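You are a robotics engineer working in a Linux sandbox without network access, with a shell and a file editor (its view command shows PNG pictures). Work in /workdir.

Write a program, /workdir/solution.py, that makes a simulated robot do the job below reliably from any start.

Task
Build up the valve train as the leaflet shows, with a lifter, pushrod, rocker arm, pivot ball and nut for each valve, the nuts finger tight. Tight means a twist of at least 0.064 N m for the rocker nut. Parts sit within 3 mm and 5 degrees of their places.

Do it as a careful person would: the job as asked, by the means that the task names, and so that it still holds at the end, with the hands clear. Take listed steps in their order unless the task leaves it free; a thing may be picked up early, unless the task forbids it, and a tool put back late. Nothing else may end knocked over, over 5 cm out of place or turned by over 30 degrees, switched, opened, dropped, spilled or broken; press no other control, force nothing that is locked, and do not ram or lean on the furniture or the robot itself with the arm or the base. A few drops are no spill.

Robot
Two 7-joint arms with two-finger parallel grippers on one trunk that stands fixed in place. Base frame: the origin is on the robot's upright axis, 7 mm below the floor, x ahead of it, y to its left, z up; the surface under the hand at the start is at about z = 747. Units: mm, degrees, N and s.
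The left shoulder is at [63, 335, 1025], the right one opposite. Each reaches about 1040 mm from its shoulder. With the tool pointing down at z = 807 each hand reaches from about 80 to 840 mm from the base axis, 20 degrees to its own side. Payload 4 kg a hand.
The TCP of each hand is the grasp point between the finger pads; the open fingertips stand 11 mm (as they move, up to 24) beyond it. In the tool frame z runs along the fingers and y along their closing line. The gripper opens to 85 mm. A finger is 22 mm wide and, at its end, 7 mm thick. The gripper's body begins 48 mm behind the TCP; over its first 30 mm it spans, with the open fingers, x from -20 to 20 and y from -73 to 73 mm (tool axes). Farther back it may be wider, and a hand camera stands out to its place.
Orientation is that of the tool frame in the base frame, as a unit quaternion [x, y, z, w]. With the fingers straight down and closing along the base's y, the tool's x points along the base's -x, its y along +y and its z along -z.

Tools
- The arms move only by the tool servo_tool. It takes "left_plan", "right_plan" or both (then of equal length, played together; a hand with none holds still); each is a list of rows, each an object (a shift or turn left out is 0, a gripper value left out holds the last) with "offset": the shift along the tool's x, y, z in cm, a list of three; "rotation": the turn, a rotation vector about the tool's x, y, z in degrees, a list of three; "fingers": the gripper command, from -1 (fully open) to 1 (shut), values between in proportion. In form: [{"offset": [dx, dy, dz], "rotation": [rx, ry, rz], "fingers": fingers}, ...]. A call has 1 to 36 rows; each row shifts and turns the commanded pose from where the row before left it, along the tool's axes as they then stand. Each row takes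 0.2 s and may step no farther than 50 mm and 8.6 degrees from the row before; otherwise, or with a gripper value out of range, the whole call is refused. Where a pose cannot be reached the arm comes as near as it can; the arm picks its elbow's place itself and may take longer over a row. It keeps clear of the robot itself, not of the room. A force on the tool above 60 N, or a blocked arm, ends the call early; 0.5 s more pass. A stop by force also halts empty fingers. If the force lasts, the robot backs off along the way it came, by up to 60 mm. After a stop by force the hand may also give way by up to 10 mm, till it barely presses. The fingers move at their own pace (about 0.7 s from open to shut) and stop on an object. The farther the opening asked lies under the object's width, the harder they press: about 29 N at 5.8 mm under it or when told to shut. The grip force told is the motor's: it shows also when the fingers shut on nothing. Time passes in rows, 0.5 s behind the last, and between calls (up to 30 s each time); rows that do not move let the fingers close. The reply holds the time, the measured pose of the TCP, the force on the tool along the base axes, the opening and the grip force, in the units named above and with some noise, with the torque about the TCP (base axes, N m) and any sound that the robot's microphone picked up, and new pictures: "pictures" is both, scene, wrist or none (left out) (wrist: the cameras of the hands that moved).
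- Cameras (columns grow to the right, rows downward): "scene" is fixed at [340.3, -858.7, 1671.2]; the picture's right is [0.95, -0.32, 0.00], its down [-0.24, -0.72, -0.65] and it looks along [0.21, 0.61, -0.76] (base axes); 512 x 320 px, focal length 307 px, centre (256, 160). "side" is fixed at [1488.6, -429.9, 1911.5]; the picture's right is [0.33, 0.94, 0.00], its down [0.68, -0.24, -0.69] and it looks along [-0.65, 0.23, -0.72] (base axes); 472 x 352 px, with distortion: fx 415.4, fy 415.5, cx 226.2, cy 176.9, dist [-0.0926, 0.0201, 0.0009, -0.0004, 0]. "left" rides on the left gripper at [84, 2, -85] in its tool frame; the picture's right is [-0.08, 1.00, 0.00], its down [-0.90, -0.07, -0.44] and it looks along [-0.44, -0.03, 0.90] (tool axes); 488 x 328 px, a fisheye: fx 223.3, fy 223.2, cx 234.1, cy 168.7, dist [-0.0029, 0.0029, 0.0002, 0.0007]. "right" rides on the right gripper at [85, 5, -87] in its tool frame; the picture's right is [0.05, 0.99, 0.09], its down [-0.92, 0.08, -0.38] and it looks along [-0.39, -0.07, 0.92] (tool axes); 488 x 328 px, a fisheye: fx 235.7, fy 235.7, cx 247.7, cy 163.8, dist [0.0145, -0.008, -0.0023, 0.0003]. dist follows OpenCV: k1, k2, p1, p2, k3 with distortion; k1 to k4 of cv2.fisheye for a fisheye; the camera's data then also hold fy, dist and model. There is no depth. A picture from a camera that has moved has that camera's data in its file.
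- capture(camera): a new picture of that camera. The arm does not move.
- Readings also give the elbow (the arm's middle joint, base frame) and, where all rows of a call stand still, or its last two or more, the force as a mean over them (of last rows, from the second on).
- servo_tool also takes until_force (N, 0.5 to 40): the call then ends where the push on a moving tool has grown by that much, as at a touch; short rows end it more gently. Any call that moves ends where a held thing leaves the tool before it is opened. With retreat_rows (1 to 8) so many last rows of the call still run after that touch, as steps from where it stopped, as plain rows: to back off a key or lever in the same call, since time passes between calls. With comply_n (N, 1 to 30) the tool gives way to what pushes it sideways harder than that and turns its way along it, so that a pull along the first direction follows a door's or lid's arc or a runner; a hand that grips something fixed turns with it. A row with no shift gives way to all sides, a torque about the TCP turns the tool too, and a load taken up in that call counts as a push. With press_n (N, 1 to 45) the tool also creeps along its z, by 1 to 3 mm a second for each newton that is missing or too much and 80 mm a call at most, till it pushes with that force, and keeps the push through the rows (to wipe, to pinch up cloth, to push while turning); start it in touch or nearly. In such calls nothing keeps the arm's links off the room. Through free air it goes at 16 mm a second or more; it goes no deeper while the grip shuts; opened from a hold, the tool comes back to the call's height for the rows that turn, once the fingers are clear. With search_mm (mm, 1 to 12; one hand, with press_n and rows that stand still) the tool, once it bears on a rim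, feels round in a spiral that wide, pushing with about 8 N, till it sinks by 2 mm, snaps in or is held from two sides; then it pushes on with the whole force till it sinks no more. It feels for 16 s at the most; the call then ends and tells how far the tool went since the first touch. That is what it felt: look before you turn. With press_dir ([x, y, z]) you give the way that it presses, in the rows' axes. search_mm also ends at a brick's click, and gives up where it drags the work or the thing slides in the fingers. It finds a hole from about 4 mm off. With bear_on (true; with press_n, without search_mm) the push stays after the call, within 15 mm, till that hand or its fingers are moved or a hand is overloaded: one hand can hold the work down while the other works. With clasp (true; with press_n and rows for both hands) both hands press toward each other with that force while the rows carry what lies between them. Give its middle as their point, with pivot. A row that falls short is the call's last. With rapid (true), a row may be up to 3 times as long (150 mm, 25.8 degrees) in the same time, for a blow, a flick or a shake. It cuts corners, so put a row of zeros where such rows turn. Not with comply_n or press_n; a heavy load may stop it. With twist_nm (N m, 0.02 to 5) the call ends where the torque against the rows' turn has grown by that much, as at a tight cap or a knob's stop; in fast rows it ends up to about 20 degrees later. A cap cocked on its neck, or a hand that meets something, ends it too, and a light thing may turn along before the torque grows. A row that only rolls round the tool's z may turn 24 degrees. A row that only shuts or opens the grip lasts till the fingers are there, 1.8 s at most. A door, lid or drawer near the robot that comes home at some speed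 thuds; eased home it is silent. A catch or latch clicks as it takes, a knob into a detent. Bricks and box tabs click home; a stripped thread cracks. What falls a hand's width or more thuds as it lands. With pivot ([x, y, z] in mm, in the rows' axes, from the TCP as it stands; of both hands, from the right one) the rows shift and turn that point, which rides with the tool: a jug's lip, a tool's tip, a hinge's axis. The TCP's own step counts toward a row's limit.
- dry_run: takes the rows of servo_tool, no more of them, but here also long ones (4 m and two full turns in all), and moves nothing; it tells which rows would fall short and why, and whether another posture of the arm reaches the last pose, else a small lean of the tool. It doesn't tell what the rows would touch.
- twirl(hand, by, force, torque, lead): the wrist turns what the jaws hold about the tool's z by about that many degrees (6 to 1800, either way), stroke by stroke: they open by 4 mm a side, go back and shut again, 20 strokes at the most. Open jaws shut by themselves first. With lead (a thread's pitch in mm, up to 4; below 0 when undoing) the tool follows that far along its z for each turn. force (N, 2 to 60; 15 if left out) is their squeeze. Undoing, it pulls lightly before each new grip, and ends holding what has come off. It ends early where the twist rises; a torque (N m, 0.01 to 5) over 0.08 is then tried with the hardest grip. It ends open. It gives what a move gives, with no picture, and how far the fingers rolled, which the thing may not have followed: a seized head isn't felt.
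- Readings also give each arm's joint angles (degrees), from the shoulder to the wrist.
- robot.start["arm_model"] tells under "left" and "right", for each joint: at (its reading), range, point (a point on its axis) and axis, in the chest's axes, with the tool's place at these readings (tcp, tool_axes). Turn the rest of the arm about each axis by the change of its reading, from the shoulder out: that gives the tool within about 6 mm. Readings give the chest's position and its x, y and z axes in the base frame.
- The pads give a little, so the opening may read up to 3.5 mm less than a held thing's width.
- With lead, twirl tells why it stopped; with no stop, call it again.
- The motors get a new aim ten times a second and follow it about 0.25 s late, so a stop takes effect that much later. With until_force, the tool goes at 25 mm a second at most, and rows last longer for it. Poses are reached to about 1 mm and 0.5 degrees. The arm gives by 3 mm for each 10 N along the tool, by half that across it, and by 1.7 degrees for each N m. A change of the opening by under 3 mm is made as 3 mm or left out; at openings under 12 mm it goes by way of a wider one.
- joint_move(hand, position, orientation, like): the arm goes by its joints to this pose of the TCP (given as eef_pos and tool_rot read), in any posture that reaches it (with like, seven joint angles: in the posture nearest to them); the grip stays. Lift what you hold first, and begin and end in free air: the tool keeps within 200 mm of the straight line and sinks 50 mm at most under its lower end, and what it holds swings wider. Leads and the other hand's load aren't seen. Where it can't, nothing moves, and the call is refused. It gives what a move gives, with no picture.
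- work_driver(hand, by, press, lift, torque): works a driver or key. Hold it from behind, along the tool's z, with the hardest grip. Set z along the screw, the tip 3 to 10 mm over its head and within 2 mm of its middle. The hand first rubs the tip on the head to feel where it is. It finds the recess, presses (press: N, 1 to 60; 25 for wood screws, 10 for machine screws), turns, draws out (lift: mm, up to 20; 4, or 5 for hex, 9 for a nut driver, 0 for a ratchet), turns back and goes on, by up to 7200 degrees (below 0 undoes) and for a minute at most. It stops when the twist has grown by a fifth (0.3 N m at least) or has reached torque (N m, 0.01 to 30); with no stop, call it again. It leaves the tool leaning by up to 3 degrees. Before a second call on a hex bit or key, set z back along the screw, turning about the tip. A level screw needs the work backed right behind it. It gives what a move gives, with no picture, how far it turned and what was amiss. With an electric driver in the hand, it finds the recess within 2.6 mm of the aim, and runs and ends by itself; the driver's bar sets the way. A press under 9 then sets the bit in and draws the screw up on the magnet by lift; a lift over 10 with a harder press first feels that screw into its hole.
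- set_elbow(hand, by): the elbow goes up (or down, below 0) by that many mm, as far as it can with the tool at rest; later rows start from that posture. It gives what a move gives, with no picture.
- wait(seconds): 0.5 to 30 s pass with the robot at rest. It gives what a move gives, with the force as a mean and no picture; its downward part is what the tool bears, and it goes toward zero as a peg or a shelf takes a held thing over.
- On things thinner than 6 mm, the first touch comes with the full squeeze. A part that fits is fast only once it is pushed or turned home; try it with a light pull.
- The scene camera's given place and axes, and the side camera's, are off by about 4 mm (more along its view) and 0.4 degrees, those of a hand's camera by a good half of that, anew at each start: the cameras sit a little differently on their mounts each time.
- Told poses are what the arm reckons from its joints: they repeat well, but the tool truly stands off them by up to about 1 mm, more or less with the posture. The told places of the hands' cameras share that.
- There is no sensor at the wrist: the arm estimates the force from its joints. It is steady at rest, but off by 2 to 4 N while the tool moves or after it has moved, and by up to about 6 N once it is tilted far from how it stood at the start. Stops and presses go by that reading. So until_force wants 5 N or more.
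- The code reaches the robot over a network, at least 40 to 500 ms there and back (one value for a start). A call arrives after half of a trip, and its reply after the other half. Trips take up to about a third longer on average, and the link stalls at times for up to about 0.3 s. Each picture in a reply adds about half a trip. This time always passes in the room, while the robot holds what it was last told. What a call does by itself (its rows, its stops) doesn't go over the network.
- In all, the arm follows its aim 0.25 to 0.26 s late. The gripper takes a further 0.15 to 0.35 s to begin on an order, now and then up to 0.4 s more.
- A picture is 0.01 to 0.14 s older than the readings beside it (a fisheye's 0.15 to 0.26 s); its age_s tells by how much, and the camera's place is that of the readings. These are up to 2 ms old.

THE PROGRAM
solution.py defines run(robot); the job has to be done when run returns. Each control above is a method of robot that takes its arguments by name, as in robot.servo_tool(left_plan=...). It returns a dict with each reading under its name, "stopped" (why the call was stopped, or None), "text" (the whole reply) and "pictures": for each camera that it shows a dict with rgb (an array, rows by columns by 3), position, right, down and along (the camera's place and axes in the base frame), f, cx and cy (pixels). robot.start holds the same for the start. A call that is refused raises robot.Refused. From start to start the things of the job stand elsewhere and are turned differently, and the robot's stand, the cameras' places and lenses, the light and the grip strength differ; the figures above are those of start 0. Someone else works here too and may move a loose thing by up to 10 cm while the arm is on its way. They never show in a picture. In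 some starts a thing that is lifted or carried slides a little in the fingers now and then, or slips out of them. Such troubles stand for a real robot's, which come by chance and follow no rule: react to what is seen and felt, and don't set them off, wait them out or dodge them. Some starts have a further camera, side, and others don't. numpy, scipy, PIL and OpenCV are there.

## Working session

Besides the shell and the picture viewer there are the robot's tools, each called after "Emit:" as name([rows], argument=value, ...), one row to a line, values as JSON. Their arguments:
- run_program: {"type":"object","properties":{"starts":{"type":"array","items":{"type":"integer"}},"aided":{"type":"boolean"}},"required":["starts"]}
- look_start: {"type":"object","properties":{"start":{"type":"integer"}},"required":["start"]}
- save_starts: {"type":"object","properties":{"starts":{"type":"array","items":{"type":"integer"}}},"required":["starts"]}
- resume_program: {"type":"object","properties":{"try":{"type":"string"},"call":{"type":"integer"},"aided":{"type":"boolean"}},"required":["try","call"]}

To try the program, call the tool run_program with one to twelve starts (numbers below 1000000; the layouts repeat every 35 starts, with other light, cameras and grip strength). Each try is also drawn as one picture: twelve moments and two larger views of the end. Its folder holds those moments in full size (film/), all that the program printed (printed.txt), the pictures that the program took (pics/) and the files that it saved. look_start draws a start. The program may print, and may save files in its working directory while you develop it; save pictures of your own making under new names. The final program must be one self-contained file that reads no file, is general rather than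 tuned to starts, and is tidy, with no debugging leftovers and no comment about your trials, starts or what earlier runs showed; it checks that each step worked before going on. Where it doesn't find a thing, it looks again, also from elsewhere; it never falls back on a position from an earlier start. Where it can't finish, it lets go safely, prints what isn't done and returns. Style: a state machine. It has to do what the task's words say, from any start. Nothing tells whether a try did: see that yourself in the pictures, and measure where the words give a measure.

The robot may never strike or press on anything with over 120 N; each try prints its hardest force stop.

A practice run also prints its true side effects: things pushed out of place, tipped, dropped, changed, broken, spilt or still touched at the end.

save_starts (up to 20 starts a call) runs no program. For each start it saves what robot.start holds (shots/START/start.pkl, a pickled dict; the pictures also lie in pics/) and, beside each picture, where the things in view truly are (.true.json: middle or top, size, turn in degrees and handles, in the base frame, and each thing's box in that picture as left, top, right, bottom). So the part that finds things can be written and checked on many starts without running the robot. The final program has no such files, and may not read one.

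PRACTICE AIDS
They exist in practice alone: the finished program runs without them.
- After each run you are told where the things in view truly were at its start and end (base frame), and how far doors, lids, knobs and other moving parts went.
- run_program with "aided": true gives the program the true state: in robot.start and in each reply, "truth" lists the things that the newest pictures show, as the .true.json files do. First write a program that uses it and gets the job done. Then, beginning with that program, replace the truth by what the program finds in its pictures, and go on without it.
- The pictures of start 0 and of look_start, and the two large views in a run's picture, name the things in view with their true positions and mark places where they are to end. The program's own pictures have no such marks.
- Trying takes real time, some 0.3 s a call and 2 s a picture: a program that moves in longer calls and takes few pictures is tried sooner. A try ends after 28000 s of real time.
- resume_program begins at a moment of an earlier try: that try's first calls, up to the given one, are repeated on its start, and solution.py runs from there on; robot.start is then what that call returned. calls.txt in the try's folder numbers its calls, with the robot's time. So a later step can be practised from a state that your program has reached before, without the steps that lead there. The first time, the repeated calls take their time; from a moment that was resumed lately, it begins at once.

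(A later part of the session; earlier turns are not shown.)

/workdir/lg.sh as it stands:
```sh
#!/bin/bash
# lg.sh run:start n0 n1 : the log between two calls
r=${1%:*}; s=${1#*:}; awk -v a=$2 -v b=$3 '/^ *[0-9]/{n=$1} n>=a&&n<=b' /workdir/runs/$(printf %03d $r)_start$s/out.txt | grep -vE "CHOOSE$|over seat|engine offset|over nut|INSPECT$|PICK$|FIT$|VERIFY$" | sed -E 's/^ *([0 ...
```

```bash
cd /workdir && cat src/i_planning.py src/f_parts.py
```

```text
# ---------------------------------------------------------------------------- planning

PAD_HALF_WIDTH, TIP_CLEARANCE, HOVER, PUSH_RISE, STEEPEST = 11.0, 1.5, 45.0, 16.0, 60
SHIFTING_COST = 70


@dataclass
class Fitting:
    """How a kind of part is held and where it goes, for a valve at y = 0; makeshift pinches only serve to shift it."""
    pinches: list
    symmetries: np.ndarray
    seat: np.ndarray
    stations: list
    makeshifts: list


def pinches(points, directions, width, cost=0.0):
    """Ways to pinch a part, as (point between the pads, closing line, width, cost)."""
    return [(point, direction, width, cost) for point in points for direction in directions]


def fitting(ways, symmetries, seat, hover, release, makeshifts=()):
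    return Fitting(ways, symmetries, seat, [shift(hover * Z) @ seat, shift(release * Z) @ seat], list(makeshifts))


def pushrod_at(lean, lift=0.0):
    return shift(BORE_X, 0, 76.3 + lift) @ turn(lean * Y) @ shift(0, 0, 66.4)


def fittings():
    around, either_end = polygon(0, 0, 0, 1, 24), np.concatenate([spins(24), spins(24) @ turn(180 * Y)])
    return {
        LIFTER: fitting(pinches([17 * Z], around, 21.5) + pinches([-17 * Z], around[::2], 21.5, 30),
                        spins(24), shift(BORE_X, 0, 54.2), 42, 7),
        PUSHROD: Fitting(pinches([60 * Z, -60 * Z], around, 7.9), either_end, pushrod_at(16),
                         [pushrod_at(4, 20), pushrod_at(4), pushrod_at(14, 1)],
                         pinches([0 * Z], (Y, -Y), 7.9) + pinches([18 * Z, -18 * Z, 36 * Z, -36 * Z], (Y, -Y), 7.9, 3)),
        ROCKER: fitting(pinches([Z - 4 * X], (Y, -Y), 26.3) + pinches([Z - 16 * X, Z + 10 * X], (Y, -Y), 26.3, 8)
                        + pinches([2 * Z - 29 * X, 2 * Z + 27 * X], (Y, -Y), 26.3, 20)
                        + pinches([7 * Z - 4 * X], (Y, -Y), 26.3, 5) + pinches([-5 * X], (Z, -Z), 18.2),
                        spins(1), shift(5.6, 0, 209), 41, 0, pinches(box((-5.5,), (-12, 12), (6,)), (Y, -Y), 2.3, 25)),
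        BALL: fitting(pinches([3.5 * Z], around, 19.5), spins(24), shift(0, 0, 208), 38, 19),
        NUT: fitting(pinches([3 * Z, -3 * Z], around[::4], 16.2) + pinches([3 * Z, -3 * Z], around[2::4], 18.7, 4)
                     + pinches([0 * Z], (Z, -Z), 24.4, 10), either_end, shift(0, 0, 227), 28, 10),
    }


FITTINGS = fittings()


@dataclass
class Plan:
    """Which hand takes a part, how, and to which valve; with no valve it is only set down or pushed aside."""
    cost: float
    arm: Arm
    part: Part
    tool: np.ndarray
    width: float
    opening: int
    valve: int = None
    push: np.ndarray = None

    @property
    def held(self):
        return Part(self.part.kind, inverse(self.tool) @ self.part.pose)

    def over(self, share=1.0):
        return hover_over(self.tool, share) if self.push is None else hover_over(self.tool, share, PUSH_RISE)


def hover_over(tool, share=1.0, rise=4.0):
    """The tool's pose so far along the way back from a part, which begins with a rise."""
    return shift(min(7.5 * share, 1) * rise * Z) @ tool @ shift(0, 0, -HOVER * share)


def on_valve(engine, valve, pose):
    return engine @ shift(0, VALVE_YS[valve], 0) @ pose


def grasps(part, makeshift):
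    """Tool poses that pinch the part above the ground it lies on, with their widths and costs."""
    ways = FITTINGS[part.kind]
    ways, rolls = (ways.pinches + ways.makeshifts, (0, -12, 12, -24, 24)) if makeshift else (ways.pinches, (0,))
    pitch, aside, short = box(range(-STEEPEST, STEEPEST + 1, 5), (-6, -3, 0, 3, 6, 8), (-3, 0, 3)).T
    pitches = np.array([turn(angle * Y) for angle in pitch])
    sine, cosine = np.abs(pitches[:, 0, 2]), pitches[:, 2, 2]
    tools, widths, costs = [np.zeros((0, 4, 4))], [[]], [[]]
    for (point, direction, width, cost), roll in itertools.product(ways, rolls):
        point, across = apply(part.pose, point), unit(part.pose[:3, :3] @ direction)
        upright = frame(point, across, across[2] * across - Z) @ turn(roll * X)
        width = width * scale_of(part.pose) + 0.15 * abs(roll)
        if abs(across[2]) < 0.55 and width < OPEN - 5 and point[2] > part.centre[2] - 12:
            height = point[2] - part.bottom - TIP_CLEARANCE - abs(upright[2, 1]) * (width / 2 + 10)
            depth = (height - (PAD_HALF_WIDTH - aside) * sine) / cosine
            depth = np.where(short < 0, depth, np.minimum(depth, 9)) - short
            inset = np.minimum(depth, PAD_HALF_WIDTH - np.abs(aside))
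            poses = upright @ pitches
            poses[:, :3, 3] += ((np.where(pitch < 0, -1, 1) * aside)[:, None] * poses[:, :3, 0]
                                + (depth - tip_reach(width))[:, None] * poses[:, :3, 2])
            cost += lean_cost(poses) + 0.8 * (9 - inset) ** 2 + 0.3 * np.abs(aside) + 60 * abs(upright[2, 1])
            usable = (inset > 1.5) & (depth <= 9)
            tools.append(poses[usable])
            costs.append(cost[usable])
            widths.append(np.full(usable.sum(), width))
    return map(np.concatenate, (tools, widths, costs))


def fingertips(tools, gaps):
    """For each tool pose and opening, the middles of both fingertips."""
    middles = tools[..., :3, 3] + tip_reach(gaps)[..., None] * tools[..., :3, 2]
    return np.array([middles + side * gaps[..., None] * tools[..., :3, 1] for side in (-0.5, 0.5)])


def lean_cost(tools):
    return 0.004 * np.degrees(np.arccos(np.clip(-tools[:, 2, 2], -1, 1))) ** 2


def seatings(bench, arm, held, width, valves, margin=3.0):
    """The ways in which a held part can go to a seat, as (cost, valve, the part's turn), best first."""
    ways = FITTINGS[held.kind]
    choices = list(itertools.product(valves, ways.symmetries))
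    tools = np.array([on_valve(bench.engine, valve, ways.stations) @ spin for valve, spin in choices])
    tools = tools @ inverse(held.pose)
    strain = arm.strain(tools).reshape(len(tools), -1).max(1)
    askew = 1 - np.abs(tools[:, 0, :3, 1] @ unit(bench.engine[:3, 1]))
    costs = 12 * strain + lean_cost(tools[:, 0]) + (60 if held.kind is PUSHROD else 8) * askew
    costs += 15 * (held.kind is PUSHROD) * (tools[:, 0, :3, 0] @ bench.engine[:3, 0] > 0)
    possible = (strain < 1.1 - 0.05 * margin) & (tools[:, 0, 2, 2] < -0.2)
    order = np.argsort(costs)
    for batch in np.split(order[possible[order]], [2, 40])[:2]:
        for station in range(len(ways.stations)):
            batch = batch[bench.leaves(margin, arm, tools[batch, station], hand_balls(round(width + 10)))]
        yield from ((costs[i], *choices[i]) for i in batch if arm.can_glide(tools[i]))


def resting_turn(held):
    """The tool's turn for setting a held part down, and the tilt that the part is then left with."""
    axis = unit(held.pose[:3, 2])
    up = unit(axis[2] * axis - Z + 1e-3 * X) if held.kind in (PUSHROD, NUT) else axis
    lean = angle_between(up, -Z)
    hinge = unit(np.cross(up, -Z) + 1e-6 * Y)
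    return turn(180 * Y) @ turn(min(lean, STEEPEST) * hinge), max(lean - STEEPEST, 0)


def growing_batches(order):
    return [batch for batch in np.split(order, 8 * 2 ** np.arange(13)) if len(batch)]


def free_grasps(bench, arm, part, makeshift=False):
    """Plans for the grasps that the arm can reach and has room for, cheapest first."""
    tools, widths, costs = grasps(part, makeshift)
    strain = np.maximum(arm.strain(tools), arm.strain(hover_over(tools)))

    def with_slack(slack, margin, extra):
        openings = np.minimum(np.round(widths + slack), OPEN)
        tips = fingertips(tools, openings)
        repeats = sum(np.exp(-((tips - spot) ** 2).sum(-1) / 15).sum(0) for spot in bench.fingerprints)
        totals = costs + extra + 12 * strain + 25 * repeats
        order = np.argsort(totals)
        trials = [(shift((margin + 1) * way), 0, 0.3) for way in polygon(0, 0, 0, 1, 5)]
        trials += [(np.eye(4), share, margin) for share in (1, 0.15, 0.4, 0.7)]
        for batch in growing_batches(order[strain[order] < 0.95]):
            free = np.ones(len(batch), bool)
            for opening, (error, share, room) in itertools.product(set(openings[batch]), trials):
                tried = free & (openings[batch] == opening)
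                poses = error @ hover_over(tools[batch[tried]], share)
                free[tried] = bench.leaves(room, arm, poses, hand_balls(opening))
            yield from (Plan(totals[i], arm, part, tools[i], widths[i], openings[i]) for i in batch[free])

    return heapq.merge(with_slack(16, 4, 0), with_slack(8, 3, 12), with_slack(7, 0.5, 35), key=lambda plan: plan.cost)


def direct_plan(bench, arm, part, valves):
    """The cheapest way for this arm to take the part straight to one of the valves; None if there is none."""
    best, tried = None, set()
    for plan in free_grasps(bench, arm, part):
        if best and plan.cost > best.cost - 3:
            break
        alike = *(8 * plan.held.pose[:3, 2]).round(), part.kind is ROCKER and plan.held.pose[1, 1].round()
        if alike not in tried:
            tried.add(alike)
            for extra, valve, _ in itertools.islice(seatings(bench, arm, plan.held, plan.width, valves), 1):
                if best is None or plan.cost + extra < best.cost:
                    best = replace(plan, cost=plan.cost + extra, valve=valve)
    return best


def shifting_plan(bench, arm, part):
    """The cheapest way for this arm to take the part and set it down the right way up; None if there is none."""
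    best = None
    for plan in itertools.islice(free_grasps(bench, arm, part, makeshift=True), 3000):
        if best and plan.cost >= best.cost:
            break
        plan.cost += 2 * resting_turn(plan.held)[1]
        if best is None or plan.cost < best.cost:
            best = plan
    return best


def pushes(part, way):
    """Tool poses in which the shut fingers stand just behind a part, with their costs."""
    leans = np.vstack([0 * Z, *(polygon(0, 0, 0, 7 * step, 8 * step) for step in range(1, 8))])
    tools = np.concatenate([turn(lean) @ frame(0 * Z, way, -Z) @ spins(24) for lean in leans])
    axes = frame(0 * Z, way, Z)[:3, :3]
    tips = box((-11, 0, 11), (-6.5, 6.5), tip_reach(0) - np.arange(0, 16, 5)) @ tools[:, :3, :3].swapaxes(1, 2) @ axes
    corners = apply(part.pose, part.kind.shape.corners) @ axes
    lowest = tips[..., 2].min(1)
    ahead = np.where(tips[..., 2] < lowest[:, None] + np.ptp(corners[:, 2]) - 2, tips[..., 1], -np.inf)
    face = np.where(ahead > ahead.max(1, keepdims=True) - 2, tips[..., 0], np.nan)
    left, right = np.nanmin(face, 1), np.nanmax(face, 1)
    behind = corners[:, 0].mean(), corners[:, 1].min() - 5, part.bottom + TIP_CLEARANCE
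    tools[:, :3, 3] = (behind - np.column_stack([(left + right) / 2, ahead.max(1), lowest])) @ axes.T
    costs = lean_cost(tools) + 22 - right + left
    asides = np.array([0, -4, 4, -8, 8])
    return (np.concatenate([shift(aside * axes[:, 0]) @ tools for aside in asides]),
            (costs + 8 * np.maximum(np.abs(asides[:, None]) + 6 - (right - left) / 2, 0)).ravel())


def free_pushes(bench, without, arm, part, push):
    """Plans for this push that the arm can reach and has room for on the bench without the part, cheapest first."""
    tools, costs = pushes(part, unit(push))
    hand, hovers = hand_balls(0), hover_over(tools, 1, PUSH_RISE)
    for batch in growing_batches(np.argsort(costs)):
        batch = batch[np.maximum(arm.strain(hovers[batch]), arm.strain(shift(push) @ tools[batch])) < 0.95]
        for share in np.linspace(0, 1, 8):
            batch = batch[without.leaves(1.5, arm, shift(share * push + Z) @ tools[batch], hand)]
        for share in 1, 0.5, 0.15, 0.05:
            batch = batch[bench.leaves(1.5, arm, hover_over(tools[batch], share, PUSH_RISE), hand)]
        yield from (Plan(costs[i] + np.linalg.norm(push) / 2, arm, part, tools[i], 0, 0, push=push) for i in batch)


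def pushing_plan(bench, arm, part):
    """The cheapest short push with this arm's shut fingers to where the part can be taken; None if there is none."""
    without, plans = copy.copy(bench), []
    without.loose = [other for other in bench.loose if other is not part]
    for length in 35, 70, 120:
        for push in polygon(0, 0, 0, length, 8) @ rigid(bench.engine)[:3, :3].T:
            track = np.concatenate(np.linspace(part.core, part.core + push, length // 5 + 1)) + 2 * Z
            clear = without.room(track, np.zeros(len(track))).min() > 1
            moved = Part(part.kind, shift(push) @ part.pose)
            moved.pose = shift(sunk(bench.table, moved) * Z) @ moved.pose
            if clear and distance_from(*bench.table.top, track).max() < -20 and any(free_grasps(without, arm, moved)):
                plans += itertools.islice(free_pushes(bench, without, arm, part, push), 1)
        if plans:
            return min(plans, key=lambda plan: plan.cost)
    return None
# ---------------------------------------------------------------------------- the parts

BLACK, STEEL, ZINC = np.eye(3)


@dataclass(eq=False)
class Kind:
    """A sort of part. Its frame lies at its middle, with z up as it sits in the engine."""
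    name: str
    shape: Shape
    spots: np.ndarray
    rests: list
    clarity: float


@dataclass(eq=False)
class Part:
    kind: Kind
    pose: np.ndarray
    score: float = 0.0

    @property
    def centre(self):
        return self.pose[:3, 3]

    @property
    def upright(self):
        return angle_between(self.pose[:3, 2], Z) < 20

    @property
    def flipped(self):
        return replace(self, pose=self.pose @ turn(180 * Y))

    @property
    def bottom(self):
        return apply(self.pose, self.kind.shape.corners)[:, 2].min()

    @property
    def core(self):
        """Points well inside the part."""
        spans = [np.linspace(-0.6, 0.6, 7 if size > 20 else 3) * size for size in self.kind.shape.high]
        return apply(self.pose, box(*spans))

    @property
    def balls(self):
        """Balls (x, y, z, radius) that cover the part."""
        sizes = self.kind.shape.high
        radius = np.hypot(*np.sort(sizes)[:2])
        end = np.eye(3)[sizes.argmax()] * max(sizes.max() - 0.7 * radius, 0)
        return np.column_stack([apply(self.pose, np.linspace(-end, end, 9)), np.full(9, radius)])

    def overlaps(self, other):
        if np.linalg.norm(self.centre - other.centre) > self.kind.shape.high.max() + other.kind.shape.high.max():
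            return False
        return any(np.all(np.abs(apply(inverse(a.pose), b.core)) < a.kind.shape.high - 1, axis=1).any()
                   for a, b in ((self, other), (other, self)))


def spots(points, normals, finish):
    """Points with the finish that they show toward their normal, or to all sides if it is zero."""
    return np.hstack([np.broadcast_to(values, (len(points), 3)) for values in (points, normals, finish)])


def rests(tilt, headings, span=360):
    """A way to lie on level ground, as its turns."""
    return [turn(span * i / headings * Z) @ turn(tilt) for i in range(headings)]


def lifter_kind():
    radius, top = 10.75, 25.15
    edges = [ring(0, 0, top, radius, 20), ring(0, 0, top, 7.9, 16), flanks(0, 0, radius, (-top, top), 6),
             ring(0, 0, -top, radius, 14), ring(0, 0, -3.3, radius, 10), ring(0, 0, 3.3, radius, 10)]
    around = polygon(0, 0, 0, 1, 8)
    marks = [spots(4 * around + top * Z, Z, BLACK), spots(9.3 * around + top * Z, Z, STEEL),
             spots(6 * around - top * Z, -Z, STEEL), spots(radius * around, around, BLACK),
             *(spots(radius * around + z * Z, around, STEEL) for z in (-14, 14))]
    return Kind("lifter", Shape([post(0, 0, radius, (-top, top), 24)], edges), np.vstack(marks),
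                [rests(0 * Y, 1), rests(90 * Y, 24), rests(180 * Y, 1)], 0.55)


def pushrod_kind():
    radius, top, tube = 3.9, 70.4, (-61.3, 61.3)
    solid = np.vstack([post(0, 0, radius, (3 - top, top - 3)), post(0, 0, 1.5, (-top, top))])
    shape = Shape([solid], [flanks(0, 0, radius, tube, 7), *(ring(0, 0, z, radius, 12) for z in tube)])
    propped = [rests(tilt * Y, headings) for tilt, headings in ((78, 72), (62, 60), (45, 48), (28, 36))]
    around = polygon(0, 0, 0, 1, 6)
    marks = [spots(box((0,), (0,), range(-27, 28, 18)), 0, BLACK), spots(box((0,), (0,), (45,)), 0, BLACK),
             *(spots(3 * around + z * Z, around, STEEL if abs(z) > 62 else BLACK) for z in (-66, -65, -58, 58, 65, 66))]
    return Kind("pushrod", shape, np.vstack(marks), [rests(90 * Y, 45, 180), *propped], 0.72)


def rocker_kind():
    half, wall = 13.15, 10.85
    ridge = [(-38.8, 3.6), (-20.2, 9.1), (13.2, 9.1), (38.8, 3.6)]
    belly = [(-23.8, -1.5), (-19.2, -9.1), (8.1, -9.1), (12.7, -1.5)]
    solids = [box((-19.2, 8.1), (-half, half), (-9.1, -6.8)), box((-38.8, -22), (-half, half), (-1.5, 2)),
              box((11, 38.8), (-half, half), (-1.5, 2)), post(-29.8, 0, 5, (2, 6), 8)]
    edges = [line((x, -wall, 2), (x, wall, 2), 3.5) for x in (-38.8, -22, 11, 38.8)]
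    edges += [rectangle((-11.6, 0.5), (-5.6, 5.6), z, 4) for z in (-6.8, -9.1)]
    edges += [ring(-29.8, 0, 2.5, 5.5, 8), *(line((x, -half, -9.1), (x, half, -9.1), 3.5) for x in (-19.2, 8.1))]
    rims = []
    for side in (1, -1):
        ys = (side * wall, side * half)
        solids += [slab(ridge + [(-38.8, -1.5), (38.8, -1.5)], ys), slab(belly, ys)]
        edges.append(chain(slab(ridge, ys[1:]), 4.5))
        rims.append(chain(slab([(-38.8, -1.5), *belly, (38.8, -1.5)], ys[1:]), 6))
    marks = spots(box((-34, -26, 16, 24, 33), (-7, 7), (2,)), 0, ZINC)
    return Kind("rocker arm", Shape(solids, edges, rims), marks,
                [rests(0 * X, 36), rests(180 * X, 36), rests(90 * X, 36), rests(-90 * X, 36)], 0.52)


def ball_kind():
    top, bore = 5.55, 5.15
    profile = [(9.75, top), (9.75, 0.5), (9.6, -1.2), (9.2, -2.7), (8.55, -4.2), (7.65, -top)]
    edges = [ring(0, 0, top, 9.75, 20), ring(0, 0, top, bore, 12), ring(0, 0, -top, 7.65, 16),
             ring(0, 0, -top, bore, 12), flanks(0, 0, 9.75, (0.5, top), 2)]
    rims = [chain([radius * out + z * Z for radius, z in profile[1:]], 3) for out in polygon(0, 0, 0, 1, 16)]
    shape = Shape([np.vstack([polygon(0, 0, z, radius, 16) for radius, z in profile])], edges, rims)
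    around = polygon(0, 0, 0, 1, 8)
    marks = [spots(7.5 * around + top * Z, Z, STEEL), spots(6.4 * around - top * Z, -Z, STEEL),
             spots(9.75 * around + 2.5 * Z, around, STEEL),
             spots(9.3 * around - 1.5 * Z, unit(around - 0.4 * Z), STEEL),
             spots(top * Z - 2 * around, 0.75 * unit(around + Z), BLACK)]
    return Kind("pivot ball", shape, np.vstack(marks),
                [rests(0 * Y, 1), rests(55 * Y, 12), rests(90 * Y, 16), rests(180 * Y, 1)], 0.72)


def nut_kind():
    top = 12.2
    corners = apply(turn(30 * Z), polygon(0, 0, 0, 9.35, 6))
    edges = [line(corner - top * Z, corner + top * Z, 5) for corner in corners]
    rims = [chain(corners + z * Z, 3, closed=True) for z in (-top, top)]
    marks = [spots(0.6 * corners + z * Z, 0, BLACK) for z in (-8, 8)]
    return Kind("nut", Shape([np.vstack([corners - top * Z, corners + top * Z])], edges, rims), np.vstack(marks),
                [rests(90 * Y, 9, 180), rests(0 * Y, 3, 60)], 0.54)


KINDS = LIFTER, PUSHROD, ROCKER, BALL, NUT = lifter_kind(), pushrod_kind(), rocker_kind(), ball_kind(), nut_kind()
```

```bash
cd /workdir && ./lg.sh 45:112 55 125 170 | head -60
```

```text
58 engine [ 621.9 -164.6 749.4] s1.051 0.7094653459269055
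58 blot 10 [ 436.3 -437.2 749.4]
58 blot 9 [ 432.7 -532.3 749.4]
58 blot 9 [593.2 23.8 749.4]
58 found [('piv', 0.64), ('lif', 0.52), ('roc', 0.52), ('piv', 0.5), ('piv', 0.5), ('piv', 0.5), ('lif', 0.41), ('nut', 0.39), ('piv', 0.38), ('piv', 0.37), ('piv', 0.37)
65 inspect lifter [713.3 176.8 786.3] 0.89 [(([-0. , -0.1, 0. ]), 0.75)]
65 ends 1.60 2
65 plan l c35 p-50 r-0 w23 o16 v0
71 hover [-0.8 -0.3 -0. ] 0.24
PICK: the lifter is no longer where it was
71 trouble 
71 RECOVER
81 inspect lifter [713.3 176.7 786.3] 0.75 [(([ 0.1, 0.2, -0. ]), 0.81)]
81 ends 1.79 2
81 plan l c55 p-60 r-0 w23 o8 v0
86 hover [-0.3 -0.2 0. ] 0.09
PICK: the lifter is no longer where it was
86 trouble 
86 RECOVER
96 inspect lifter [713.4 176.8 786.3] 0.81 [(([-0.2, -0. , -0. ]), 0.72)]
96 ends 1.99 2
96 plan l c71 p-50 r-0 w23 o7 v0
101 hover [ 0.1 0.1 -0. ] 0.18
PICK: the lifter is no longer where it was
101 trouble 
101 RECOVER
111 inspect lifter [713.2 176.8 786.3] 0.72 [(([ 0.2, 0.2, -0. ]), 0.79)]
111 ends 1.86 2
111 plan l c73 p-60 r-0 w23 o16 v0
116 hover [-0.3 -0.9 0. ] 0.31
PICK: the lifter is no longer where it was
116 trouble 
116 RECOVER
117 SURVEY
```

```bash
cd /workdir && ./lg.sh 45:112 880 1440 170 | head -110
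```

```text
882 hover [-0.3 0.1 0. ] 1.31
884 touch 3.4 0.0 False
886 gap 27.5 of 27.6 [-1.8 -1.1 -2.2]
FIT: the right hand fell short: stopped in row 6 (right hand): the held thing left the tool; the commanded pose is now the measured one
888 trouble 
888 RECOVER
891 SURVEY
943 blot 10 [ 432.4 -533.1 749.4]
943 found [('roc', 0.69), ('piv', 0.64), ('roc', 0.61), ('roc', 0.52), ('roc', 0.51), ('roc', 0.5), ('piv', 0.5), ('piv', 0.49), ('roc', 0.47), ('roc', 0.43), ('piv', 0.3
943 RECOUNT
950 seated 1.26 [-0.6 -0. 0. ] [ 0.1 -0.3 -0.3]
952 seated 0.12 [-0.1 0.1 -0.1] [0. 0.1 0. ]
954 seated 0.12 [ 0.1 -0.1 0.1] [-0.1 -0. 0.5]
956 seated 0.14 [-0. 0.2 -0. ] [-0. 0.2 -0.8]
958 seated 0.17 [-0.1 -0.3 0. ] [-0. -0.1 -0.2]
960 seated 0.17 [-0.7 0.4 -0.4] [ 0. 0.2 -2.2]
963 seated 0.12 [-0.2 -0.2 -0. ] [-0.1 -0.1 -1.2]
971 inspect rocker arm [ 722.2 -564. 760.2] 0.92 [(([-1.2, 0.8, -1.3]), 1.38)]
971 plan r c172 p+45 r-0 w28 o16 vNone
976 hover [ 0.2 0.1 -0. ] 1.47
981 touch 0.7 -0.0 False
983 gap 27.5 of 27.6 [-1.6 0.1 -0.6]
984 SET_DOWN
SET_DOWN: the right hand fell short: stopped in row 3 (right hand): the held thing left the tool; the commanded pose is now the measured one
985 trouble 
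985 RECOVER
988 SURVEY
1055 found [('roc', 0.64), ('roc', 0.57), ('roc', 0.52), ('roc', 0.49), ('roc', 0.48), ('roc', 0.43), ('roc', 0.39), ('piv', 0.37), ('piv', 0.37), ('piv', 0.37), ('piv', 
1055 RECOUNT
1062 seated 1.26 [-0.7 -0. 0.1] [ 0.1 -0.4 -0.1]
1064 seated 0.11 [-0. 0.2 0. ] [ 0.1 0.1 -0.4]
1066 seated 0.13 [ 0.1 -0.2 0.1] [-0. 0.1 0.3]
1068 seated 0.16 [0.1 0.2 0. ] [ 0. 0.1 -0.5]
1070 seated 0.12 [ 0. -0.4 0.2] [ 0.1 -0. -0.4]
1072 seated 0.13 [-0.5 0.4 -0.3] [-0. 0.3 -2.4]
1075 seated 0.19 [-0.1 -0.1 -0. ] [-0.1 0. -0.2]
1081 inspect rocker arm [ 421.4 -474.7 762.4] 0.72 [(([-0.2, 0. , 2.4]), 1.43)]
1081 plan r c27 p+23 r-22 w28 o16 v1
1086 hover [-0.2 0.7 0. ] 1.41
1091 touch -0.7 0.1 False
1093 gap 27.5 of 27.6 [ 0.2 -1.3 -0.3]
1101 in hand [-0. 0.] 0.0 1.22
1104 lowered [-0.5 -0. 2.4] [-0.8 -0.2 2.3]
1107 seated 1.22 [-0.3 -0.4 0.1] [ 0.1 0.2 -0.2]
1113 inspect rocker arm [ 815.5 -302. 758.9] 1.10 [(([-0.4, -0.2, 0. ]), 1.2)]
1113 plan r c4 p+20 r0 w28 o16 v2
1117 hover [-0.1 -0.3 0. ] 1.13
1122 touch 0.4 0.1 False
1124 gap 27.5 of 27.6 [-0.7 0.3 0.6]
1130 in hand [0.6 2.7] 0.0 1.16
1133 lowered [-0. -0.2 4.4] [-0.1 0.5 -1.7]
1136 seated 1.26 [-0.6 -0.2 0.6] [0.1 0.4 0.4]
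1146 inspect rocker arm [802.4 262.9 763.2] 0.64 []
1146 wide [(([875.7, 349.2, 765. ]), 0.81), (([713.6, 253.3, 768.8]), 0.63), (([739.2, 209.7, 771.6]), 0.53), (([757.3, 168.1, 765. ]), 0.35), (([684.7, 311.6, 763.2]), 0
1152 inspect rocker arm [875.7 349.2 765. ] 0.81 [(([-19.2, -8.7, 2.3]), 0.67)]
INSPECT: no way to take the rocker arm
1152 trouble 
1152 RECOVER
1157 inspect rocker arm [856.5 340.6 767.3] 0.60 [(([ 3.1, -1.4, -2. ]), 0.48)]
1157 wide [(([766. , 407.2, 763.2]), 0.77), (([953.9, 384.9, 768.3]), 0.55), (([803.7, 288.2, 763.7]), 0.54), (([796. , 352.8, 763.2]), 0.36), (([729. , 353.9, 758.9]), 0
1163 inspect rocker arm [766. 407.2 763.2] 0.77 []
1163 wide [(([890.3, 395.5, 763. ]), 0.5), (([874.5, 351.4, 764. ]), 0.44), (([724.1, 286.3, 760.2]), 0.27)]
1163 SURVEY
1219 found [('piv', 0.64), ('roc', 0.64), ('roc', 0.49), ('piv', 0.48), ('roc', 0.44), ('roc', 0.4), ('roc', 0.38), ('piv', 0.38), ('piv', 0.37), ('piv', 0.37), ('piv', 0
1219 RECOUNT
1226 seated 1.26 [-0.6 0.1 -0. ] [-0. -0.2 -0.3]
1228 seated 1.07 [-0.3 -0.3 -0. ] [ 0.1 0.3 -0.2]
1231 seated 1.10 [-0.3 -0.3 -0.1] [0.1 0.4 0.4]
1233 seated 0.12 [-0.5 0.5 -0.2] [-0. 0.3 -2. ]
1235 seated 0.13 [-0.1 -0. -0.1] [-0.1 0.1 -1.4]
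1245 inspect rocker arm [ 511.3 -175.1 772.1] 0.64 [(([-6.6, 0.1, -6.2]), 0.75), (([-30.3, -6.1, -8.5]), 0.28)]
1245 plan l c111 p-22 r-20 w19 o15 vNone
1249 hover [-0.9 2.1 -0. ] 0.53
1251 touch 4.3 0.0 False
1253 gap 0.0 of 19.1 [ 0.4 -0.8 -1.4]
PICK: the fingers stand 0 mm apart on a part 19 mm wide
1255 trouble 
1255 RECOVER
1256 SURVEY
1328 found [('roc', 0.58), ('roc', 0.53), ('roc', 0.52), ('roc', 0.47), ('roc', 0.41), ('roc', 0.37), ('roc', 0.37), ('piv', 0.37), ('piv', 0.37), ('piv', 0.37), ('piv', 
1328 RECOUNT
1335 seated 1.25 [-0.6 -0.3 0. ] [ 0.1 -0.3 -0.5]
1337 seated 1.10 [-0.2 -0.1 -0. ] [ 0.1 0.4 -0.2]
1340 seated 1.03 [-0.5 -0.1 -0.2] [0.1 0.4 0.5]
1342 seated 0.13 [-0.1 0.4 -0.1] [-0. 0.3 -2.1]
1344 seated 0.13 [-0.1 0. -0.2] [-0. 0.2 0.1]
1350 inspect rocker arm [ 504.8 -175. 765.9] 0.60 [(([ 1.8, 10.8, 1. ]), 0.84)]
1350 plan r c129 p-21 r21 w19 o6 vNone
1355 hover [-0.6 -0.9 0. ] 0.65
1357 touch 5.3 0.0 False
1360 gap 0.0 of 19.1 [ 0.5 0. -1.4]
PICK: the fingers stand 0 mm apart on a part 19 mm wide
1362 trouble 
1362 RECOVER
1369 inspect rocker arm [ 506.5 -164.2 766.9] 0.84 [(([-3.2, -9.4, 3.6]), 0.85)]
1369 plan r c94 p-26 r-9 w21 o7 vNone
1376 hover [ 2.7 -2.2 0. ] 0.55
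1378 touch 4.4 0.0 False
1380 gap 0.0 of 20.9 [-0.2 -2.3 -0.4]
PICK: the fingers stand 0 mm apart on a part 21 mm wide
1382 trouble 
1382 RECOVER
1389 inspect rocker arm [ 503.4 -173.6 770.6] 0.85 [(([ 0.2, -3.6, -4.7]), 0.8)]
1389 plan r c104 p-37 r22 w19 o15 vNone
1394 hover [ 1.3 -0.8 0. ] 0.51
1399 touch 1.3 0.2 False
1401 gap 0.0 of 19.1 [-1.8 -2.1 -2.2]
PICK: the fingers stand 0 mm apart on a part 19 mm wide
1403 trouble 
1403 RECOVER
```

```bash
cd /workdir && cat tt.py | head -30; python tt.py 45:112 rocker 880-1100 | head -60
```

```text
"""tt.py run:start name n0-n1 : changes of the truth"""
import sys,glob,devlog
p=glob.glob('/workdir/runs/%03d_start%d'%tuple(map(int,sys.argv[1].split(':'))))[0]; lo,hi=map(int,sys.argv[3].split('-')); seen=set()
for i,e in enumerate(devlog.read(p+'/log.pkl',0)):
    now=[(tuple(int(c) for c in t['centre']),int(t.get('tilt',0)),int(t['yaw'])) for t in e[2].get('truth',[]) if sys.argv[2] in t['name']]
    new=[t for t in now if t[:2] not in seen]; seen|={t[:2] for t in now}
    if new and lo<=i<=hi: print(i,*new,end=' | ')
print()
887 ((657, -565, 779), 0, -175) | 888 ((721, -563, 759), 180, 0) | 984 ((721, -564, 768), 180, 0) | 985 ((721, -550, 765), 82, -104) | 986 ((722, -548, 764), 90, -112) | 1094 ((421, -474, 776), 23, -134) | 1095 ((421, -474, 816), 23, -134) | 1096 ((454, -196, 814), 1, -97) | 1097 ((453, -197, 790), 1, -97) | 1098 ((453, -196, 970), 1, -97) | 1099 ((622, -196, 1052), 1, -97) | 1100 ((624, -196, 1013), 1, -97) | 
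```

```bash
cd /workdir && cat src/g_finding.py
```

```text
# ---------------------------------------------------------------------------- finding parts

SURE, LIKELY, DOUBTFUL = 0.7, 0.5, 0.33


def best_first(parts):
    return sorted(parts, key=lambda part: -part.score)


def of_kind(kind, parts):
    return [part for part in parts if part.kind is kind]


def evidence(view, kind, pose, offsets):
    """How well the edges and the finish of a part fit the picture at each offset, and how much that counts.

    Bright steel only looks its own colour where it mirrors the ceiling.
    """
    eye = apply(inverse(pose), view.eye)
    points, tangents = kind.shape.outline(eye)
    if not len(points):
        return np.zeros((3, len(offsets)))
    along = np.subtract(*view.project(apply(pose, [points + tangents, points])))
    length = np.linalg.norm(along, axis=1) + 1e-6
    across = np.float32([along[:, 1] ** 2 - along[:, 0] ** 2, -2 * along.prod(1)] / length ** 2)
    points = apply(pose, points)
    grain, shown = view.sample(view.project(points, offsets), view.grain)
    if len(offsets) == 1:
        shown &= view.unscreened(points + offsets)
    fit = (grain[..., 0] * across[0] + grain[..., 1] * across[1]) * shown
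    lengthwise = length * (0.5 + 0.45 * unit(across @ length) @ across)
    edges = [fit @ share / (shown @ share + 0.3) for share in (lengthwise, length - lengthwise)]
    edges = np.average(np.sort(edges, axis=0), axis=0, weights=(1, 3) if kind is PUSHROD else (13, 7))
    marks, normals, finishes = apply(pose, kind.spots[:, :3]), kind.spots[:, 3:6], kind.spots[:, 6:]
    squareness = normals @ unit(eye)
    mirrored = (2 * squareness[:, None] * normals - unit(eye)) @ rigid(pose)[:3, :3].T
    facing = np.where(normals.any(1), ramp(squareness, 0.6, 0.9), 1)
    shiny = (finishes @ STEEL > 0) & (facing > 0)
    facing[shiny] *= ramp(mirrored[shiny, 2], 0.1, 0.5)
    if np.ptp(offsets, axis=0).max() < 15:
        facing[shiny] *= view.unscreened(*(marks[shiny] + offsets.mean(0) + far * mirrored[shiny] for far in (2, 300)))
    found, clear = view.sample(view.project(marks, offsets), view.finishes)
    finish = (np.minimum(np.einsum("ijk,jk->ij", found, finishes), 1) * clear @ facing + 0.2) / (clear @ facing + 0.5)
    return edges, finish, shown.mean(1) ** 3 * (330 / np.linalg.norm(eye)) ** 2 * 330 * length.mean() / view.focal[0]


def likeness(views, kind, pose, offsets=np.zeros((1, 3)), open_to=1.0):
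    """How much the views look like this part at each offset, from about 0 to 1."""
    edges, finish, weights = np.moveaxis([evidence(view, kind, pose, offsets) for view in views], 1, 0)
    weights = weights * open_to
    weights /= weights.sum(0) + 0.08
    return (edges * weights).sum(0) * (0.3 + 0.7 * (finish * weights).sum(0)) / kind.clarity


def best_views(views, points, count):
    """The nearest views that show the points."""
    def merit(view):
        shown = view.sample(view.project(points))[1]
        shown[shown] = view.unscreened(points[shown])
        return shown.mean() / np.linalg.norm(view.eye - points.mean(0)) ** 2

    rated = sorted(((merit(view), i) for i, view in enumerate(views)), reverse=True)
    return [views[i] for value, i in rated[:count] if value > 0]


def refine(views, part, reaches, leeway=(5, 5, 3, 8, 8, 20)):
    """The part, moved onto its edges in the pictures."""
    def place(values):
        return shift(values[:3]) @ turn_about(part.centre, values[3:]) @ part.pose

    def sights(values):
        pose = place(values)
        return [(view, part.kind.shape, camera @ pose) for view, camera in zip(views, cameras)]

    cameras = [inverse(view.pose) for view in views]
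    pose = place(align(sights, np.zeros(6), leeway, reaches))
    return Part(part.kind, pose, likeness(views, part.kind, pose)[0])


def marked_cells(views, table, cells, height, images):
    """The cells over which, at this height, most of the nearer views show a mark in their images."""
    total, weights = 0, 1e-3
    points, to_engine = cells + height * Z, inverse(table.engine)
    for view, image in zip(views, images):
        values, shown = view.sample(view.project(points), image)
        shown[shown] = ~ENGINE_BULK.hides(apply(to_engine, points[shown]), apply(to_engine, view.eye))
        weight = shown * (300 / np.linalg.norm(points - view.eye, axis=-1)) ** 4
        total, weights = total + weight * np.minimum(values, 1), weights + weight
    return cells[total > 0.76 * weights]


def promising(views, table, cells, kind, rest):
    """The cells over which edges of unlike direction meet or, for the middle of a pushrod, something black shows."""
    if kind is not PUSHROD:
        return marked_cells(views, table, cells, 8, [4 * view.bustle for view in views])
    images = [cv2.dilate(1.5 * view.finishes @ BLACK, np.ones((5, 5))) for view in views]
    return marked_cells(views, table, cells, -Part(kind, rest).bottom, images)


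def guesses(views, table, cells, kind, turns):
    """The best places for a part that lies in one of these turns on one of these cells, best first."""
    found = []
    tiles = np.unique(cells[:, :2] // 90, axis=0, return_inverse=True)[1].ravel()
    for tile in np.unique(tiles):
        places = cells[tiles == tile]
        middle = places.mean(0)
        near = best_views(views, places[::5] + 10 * Z, 3)
        open_to = np.array([view.unscreened(places + 20 * Z) for view in near]) + 0.2
        for rest in turns if near else ():
            pose = rest @ scaled(scale_of(table.engine))
            pose = shift(middle - apply(pose, kind.shape.corners)[:, 2].min() * Z) @ pose
            scores = likeness(near, kind, pose, places - middle, open_to)
            found += [Part(kind, shift(places[i] - middle) @ pose, scores[i])
                      for i in np.argsort(-scores)[:12] if scores[i] > 0.15]
    return best_first(found)


def firm_up(views, guess):
    """The best fit of a part near a guess."""
    def best_among(part, offsets, costs):
        scores = likeness(views, part.kind, part.pose, offsets) - costs
        return refine(views, Part(part.kind, shift(offsets[scores.argmax()]) @ part.pose), (2, 1.5, 1.5))

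    views = best_views(views, guess.core + 5 * Z, 6)
    if not views:
        return Part(guess.kind, guess.pose)
    around = box((-2.4, -1.2, 0, 1.2, 2.4), (-2.4, -1.2, 0, 1.2, 2.4), (-4, 0, 4))
    part = best_among(guess, around, 0.01 * np.abs(around[:, 2]))
    if part.kind is PUSHROD and not part.upright:
        part = best_among(part, np.arange(-25, 25)[:, None] * part.pose[:3, 2], 0)
    return part


def sunk(table, part):
    """How deep the part lies in the ground; negative if it floats."""
    skin = apply(part.pose, np.vstack([part.kind.shape.corners, part.kind.shape.edges[:, :3]]))
    return (table.ground(skin + 1.5 * unit(part.centre - skin)) - skin)[:, 2].max()


def polished(views, table, part):
    """The best fit of the part as it is, end for end, upside down, or propped on something."""
    def merit(fit):
        explained = sum(len(fit.kind.shape.outline(apply(inverse(fit.pose), view.eye))[0]) for view in views)
        score = fit.score + 0.04 * bool(flips) * fit.pose[2, 2] - 0.03 * max(sunk(table, fit) - 2, 0)
        return score * explained ** 0.4

    def propped(tilt):
        tilted = Part(part.kind, turn_about(part.centre, tilt) @ part.pose)
        return firm_up(views, Part(part.kind, shift(max(sunk(table, tilted), 0) * Z) @ tilted.pose))

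    hinges = {LIFTER: [(0, Y)], BALL: [(0, Y)], ROCKER: [(0, X), *itertools.product((0, -5.6), (Y, Z))]}
    flips = [turn_about(x * X, 180 * axis) for x, axis in hinges.get(part.kind, [])]
    for _ in range(3):
        part = max((firm_up(views, Part(part.kind, part.pose @ flip)) for flip in (np.eye(4), *flips)), key=merit)
        other = max(map(propped, polygon(0, 0, 0, 70 / part.kind.shape.high.max() ** 0.5, 8)), key=merit)
        if merit(other) < 1.05 * merit(part):
            break
        part = other
    return part


def cup_shows(views, lifter):
    """How clearly the views show a lifter's top as the dark cup and its foot as bright; negative for the reverse.

    A foot that faces sideways mirrors the table, and is less bright than one that mirrors the ceiling.
    """
    total, axis = 0, unit(lifter.pose[:3, 2])
    for view, end in itertools.product(views, (1, -1)):
        points = apply(lifter.pose, polygon(0, 0, end * LIFTER.shape.high[2], 3.5, 8))
        tones, shown = view.sample(view.project(points), view.tones)
        darkness = view.mount.wood[2] - tones[:, 2] - np.interp(abs(axis[2]), (0.3, 1), (1.45, 0.83))
        squareness = ramp(end * axis @ unit(view.eye - points[0]), 0.12, 0.55)
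        total += squareness * end * (darkness * shown * view.unscreened(points)).mean()
    return total


def broad_face_shows(views, ball):
    """How clearly a pivot ball shows its top as a broad ring and its foot as a narrow one; negative if reversed."""
    total, around = 0, polygon(0, 0, 0, 1, 16)
    offsets = box(np.arange(-5, 5.1, 0.4), np.arange(-5, 5.1, 0.4), (0,)) @ ball.pose[:3, :3].T
    for view in views:
        squareness = unit(ball.pose[:3, 2]) @ unit(view.eye - ball.centre)
        face = np.sign(squareness) * BALL.shape.high * Z
        rings = np.vstack([face + radius * around for radius in (3.8, 6.6, 8.8, 11)])
        colours, shown = view.sample(view.project(apply(ball.pose, rings), offsets))
        bore, inner, _, _ = np.split(colours.mean(2), 4, axis=1)
        contrast = (inner - bore).mean(1) - inner.std(1)
        best = contrast.argmax()
        _, narrow, broad = np.median(np.linalg.norm(np.diff(np.split(colours[best], 4), axis=0), axis=2), axis=1)
        weight = ramp(abs(squareness), 0.5, 0.8) * ramp(contrast[best], 5, 20) * shown[best].mean()
        total += np.sign(squareness) * weight * (broad - narrow) / (broad + narrow + 10)
    return total


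def along_ledge(table, rod):
    """Whether a pushrod would lie along the front ledge of the engine's dark foot, which looks much like one."""
    xs = apply(inverse(table.engine), rod.core)[:, 0]
    return PLATE[0][0] - 2 < xs.min() and xs.max() < SHELF[0][0] + 2


def settled(table, part):
    """The part, set square on the ground if it is seen to lie nearly so, and doubted if its place is unlikely."""
    pose = part.pose
    if part.kind in (LIFTER, PUSHROD, BALL):
        pose = frame(part.centre, np.cross(Z, pose[:3, 2] + 1e-6 * X), pose[:3, 2]) @ scaled(scale_of(pose))
    ups = np.vstack([Z, -Z, polygon(0, 0, 0, 1, 6 if part.kind is NUT else 4)]) @ rigid(pose)[:3, :3].T
    up = ups[ups[:, 2].argmax()]
    if angle_between(up, Z) < 120 / part.kind.shape.high.max() - 1.5:
        pose = turn_about(part.centre, angle_between(up, Z) * unit(np.cross(up, Z))) @ pose
    depth = sunk(table, Part(part.kind, pose))
    doubt = 0.05 * max(depth - 3, 0) + 0.17 * (part.kind is PUSHROD and along_ledge(table, part))
    return Part(part.kind, shift(depth * (depth > -3) * Z) @ pose, part.score - doubt)


def hangs_in_air(table, rod):
    """Whether one half of a pushrod bears on nothing known, and is too high to rest on another part."""
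    points = apply(rod.pose, np.linspace(-Z, Z, 28) * PUSHROD.shape.high)
    gaps = [distance_from(shape, pose, points) for shape, pose in (*table.screens, table.clutter)]
    gaps = np.min([*gaps, (points - table.ground(points))[:, 2] - 12], axis=0)
    return gaps.reshape(2, -1).min(1).max() > 11


def out_of_place(table, part, depth):
    """Whether the part would lie inside the engine or in the air, or is a bolt head, which looks like a pivot ball."""
    at_bolt = np.linalg.norm((apply(table.engine, BOLTS) - part.centre)[:, :2], axis=1).min() < 10
    return (distance_from(ENGINE, table.engine, part.core + 2 * Z, 1).min() < -depth
            or (part.kind is BALL and at_bolt) or (part.kind is PUSHROD and hangs_in_air(table, part)))


def sift(parts):
    """The best of these parts that do not take up one another's room."""
    kept = []
    for part in best_first(parts):
        if not any(part.overlaps(other) for other in kept):
            kept.append(part)
    return kept


def find_kind(views, table, cells, kind, turns, count, known):
    """Parts of one kind; each place gets a few tries before the next is looked at."""
    found, tries = [], {}
    for guess in guesses(views, table, cells, kind, turns):
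        place = next((other for other in tries if guess.overlaps(other)), guess)
        if tries.get(place, 0) >= 3 or any(guess.overlaps(other) for other in known if other.score > 0.85):
            continue
        if out_of_place(table, guess, 3.5):
            continue
        if place is guess and len(tries) >= count:
            break
        tries[place] = tries.get(place, 0) + 1
        found.append(firm_up(views, guess))
    return [part for part in found if not out_of_place(table, part, 2)]


def rod_in_sleeve(views, table, foot):
    """The best fit of a pushrod that leans any way in or against a sleeve, where little evidence is needed."""
    def leaning(lean):
        pose = shift(foot) @ turn(lean) @ scaled(scale_of(table.engine)) @ shift(PUSHROD.shape.high * Z)
        scores = likeness(views, PUSHROD, pose, offsets)
        return Part(PUSHROD, shift(offsets[scores.argmax()]) @ pose, scores.max())

    views = best_views(views, foot + box((0,), (0,), (50, 90, 130)), 5) or views
    offsets = box(np.arange(-12, 13, 1.5), np.arange(-12, 13, 1.5), (0,))
    leans = np.vstack([0 * Z, *(polygon(0, 0, 0, 2.5 * step, 6 * step) for step in (1, 2, 3))])
    rods = [refine(views, rod, (3, 2, 1.5), (2, 2, 0.01, 3, 3, 0.01)) for rod in best_first(map(leaning, leans))[:5]]
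    rod = best_first(rods)[0]
    return replace(rod, score=1.6 * rod.score)


def ball_at_bolt(views, table, bolt):
    """The best fit of a pivot ball at this bolt; only a hunch unless it shows higher than the bolt's washer."""
    ball = Part(BALL, table.engine @ shift(bolt + BALL.shape.high * Z))
    views, offsets = best_views(views, ball.core, 6) or views, box(range(-12, 13), range(-12, 13), (0,))
    raised, flush = (likeness(views, BALL, ball.pose, offsets - depth * Z) for depth in (0, 8))
    lead = raised.max() - flush.max()
    score = raised.max() if lead > 0.05 else DOUBTFUL + 0.05 * (1 + lead)
    return Part(BALL, shift(offsets[raised.argmax()]) @ ball.pose, score)


def find_in_fixtures(views, table, cells, wanted):
    """The pushrods that stand in sleeves and the pivot balls that lie at bolts, on these cells."""
    def sought(kind, point):
        return kind in wanted and np.any(np.abs(cells - point).max(1) < 5)

    found = [rod_in_sleeve(views, table, foot) for foot in table.sleeves if sought(PUSHROD, foot)]
    found += [ball_at_bolt(views, table, bolt) for bolt in BOLTS if sought(BALL, apply(table.engine, bolt))]
    return [part for part in found if part.score > DOUBTFUL]


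def find_lying(views, table, cells, wanted, known):
    """The other parts on these cells, best first; parts that lie unusually are sought while some are missing."""
    found = list(known)
    for way in range(max(len(kind.rests) for kind in wanted)):
        for kind, count in wanted.items():
            lacking = count - sum(part.kind is kind and part.score > SURE for part in found)
            if lacking > 0 and way < len(kind.rests):
                places = promising(views, table, cells, kind, kind.rests[way][0])
                for part in found:
                    if part.score > 0.85:
                        places = places[distance_from(part.kind.shape, part.pose, places + 6 * Z, 5) > 3]
                found = sift(found + find_kind(views, table, places, kind, kind.rests[way], lacking + 4, found))
    return [part for part in found if part.score > DOUBTFUL and part not in known]


def blots(views, table, cells, known):
    """The middles of the marks on the bare table and trays that the known parts do not explain."""
    images = [np.minimum(cv2.dilate(1 - view.grounds.sum(2), np.ones((3, 3))), 4 * view.bustle) for view in views]
    cells = marked_cells(views, table, cells[table.plain(cells)], 6, images)
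    for part in known:
        cells = cells[distance_from(part.kind.shape, part.pose, cells + 6 * Z, 12) > 10]
    while len(cells):
        apart = np.linalg.norm(cells[:, None] - cells, axis=2)
        apart = apart[(apart < 10).sum(1).argmax()]
        blot, cells = cells[apart < 10], cells[apart > 25]
        if len(blot) < 9:
            return
        for view in best_views(views, blot + 8 * Z, 1):
            if distance_from(*table.clutter, np.linspace(blot[0], view.eye, 40)).min() > 0:
                note("blot", len(blot), blot.mean(0))  # dev
                yield blot.mean(0)


def find_parts(views, table, wanted):
    """All that may be a wanted part anywhere on the table, best first."""
    cells = table.cells(3.5)
    found = find_in_fixtures(views, table, cells, wanted)
    found = sift(found + find_lying(views, table, cells, wanted, found))
    known = [part for part in found if part.score > LIKELY]
    places = list(itertools.islice(blots(views, table, cells, known), 5))
    for kind, count in wanted.items():
        if sum(part.kind is kind and part.score > SURE for part in known) < count:
            rest = kind.rests[0][0] @ scaled(scale_of(table.engine))
            own = [Part(kind, shift(place) @ rest, LIKELY) for place in places] + of_kind(kind, found)
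            found = [part for part in found if part.kind is not kind] + sift(own)
    return best_first(replace(settled(table, part), score=part.score) for part in found)
```

```bash
cd /workdir && ls *.py | tr '\n' ' '; echo; cat devlog.py | head -40; cat pm.py; ls runs/045_start112; ls runs/045_start112/film
```

```text
build.py cl.py collect.py crop.py devlog.py devrun.py dv.py e1.py ed.py final_a.py final_b.py k1.py lib.py m1.py m2.py m3.py m4.py m5.py m6.py mont.py ms.py ok.py pm.py sh.py show.py solution.py t1.py t10.py t11.py t12.py t13.py t14.py t15.py t16.py t17.py t18.py t19.py t2.py t20.py t21.py t22.py t23.py t24.py t25.py t26.py t27.py t28.py t29.py t3.py t30.py t31.py t32.py t33.py t34.py t35.py t36.py t37.py t38.py t39.py t4.py t40.py t41.py t42.py t43.py t44.py t45.py t46.py t47.py t48.py t49.py t5.py t50.py t51.py t52.py t53.py t54.py t55.py t56.py t57.py t58.py t59.py t6.py t60.py t61.py t62.py t63.py t64.py t65.py t66.py t67.py t68.py t69.py t7.py t70.py t71.py t72.py t8.py t80.py t81.py t9.py tt.py up.py x1.py xp.py yaw.py 
"""dev wrapper: logs every reply"""
import pickle,sys,time,cv2,numpy as np,traceback
class Logged:
    def __init__(s,r,old=None):
        s.r=r; s.start=r.start; s.Refused=r.Refused; s.f=open('log.pkl','wb'); s.n=0; s.t=r.start['time_s']
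        if old is None: s.put('start',{},r.start)
        else:
            for e in old: pickle.dump(e,s.f)
            s.n=len(old)-1
    def put(s,name,args,rep):
        rep=dict(rep); s.t=rep.get('time_s',s.t)
        rep['pictures']={k:dict(p,rgb=cv2.imencode('.png',np.ascontiguousarray(p['rgb']))[1]) for k,p in rep.get('pictures',{}).items()}
        pickle.dump((name,args,rep,time.time()),s.f); s.f.flush()
    def __getattr__(s,name):
        def f(**a):
            s.n+=1
            try: rep=getattr(s.r,name)(**a)
            except s.Refused as e: s.put(name,a,{'refused':str(e)}); raise
            s.put(name,a,rep); return rep
        return f
def read(path,decode=None):
    out=[]
    with open(path,'rb') as f:
        while True:
            try: e=pickle.load(f)
            except EOFError: break
            if decode is None or len(out)<decode:
                for p in e[2].get('pictures',{}).values(): p['rgb']=cv2.imdecode(p['rgb'],1)
            out.append(e)
    return out
"""pm.py run:start a-b [w] [cols] [crop x0,y0,x1,y1] : montage of the pictures that a try took"""
import sys,glob,os,cv2,numpy as np
d='/workdir/runs/%03d_start%d'%tuple(map(int,sys.argv[1].split(':'))); rs=[tuple(map(int,(r+'-'+r).split('-')[:2])) for r in sys.argv[2].split(',')]
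w=int(sys.argv[3]) if len(sys.argv)>3 else 240; cols=int(sys.argv[4]) if len(sys.argv)>4 else 6
c=list(map(int,sys.argv[5].split(','))) if len(sys.argv)>5 else [130,130,360,328]
fs=sorted((int(os.path.basename(f).split('_')[0]),f) for f in glob.glob(d+'/pics/*t.png')); ims=[]
for n,f in fs:
    if any(a<=n<=b for a,b in rs):
        im=cv2.imread(f)[c[1]:c[3],c[0]:c[2]]; im=(255*(im/255)**.7).astype(np.uint8); im=cv2.resize(im,(w,w*im.shape[0]//im.shape[1]),interpolation=cv2.INTER_CUBIC)
        cv2.putText(im,str(n),(3,16),0,.55,(0,255,255),2); ims.append(im)
while len(ims)%cols: ims.append(0*ims[0])
cv2.imwrite('/workdir/v/a.png',np.vstack([np.hstack(ims[i:i+cols]) for i in range(0,len(ims),cols)])); print(len(ims))
calls.txt
film
film.png
log.pkl
out.txt
pics
printed.txt
shots.pkl
solution.py
00_0s.png
01_57s.png
02_187s.png
03_312s.png
04_498s.png
05_986s.png
06_1222s.png
07_1689s.png
08_2101s.png
09_2584s.png
10_3525s.png
11_3894s.png
```

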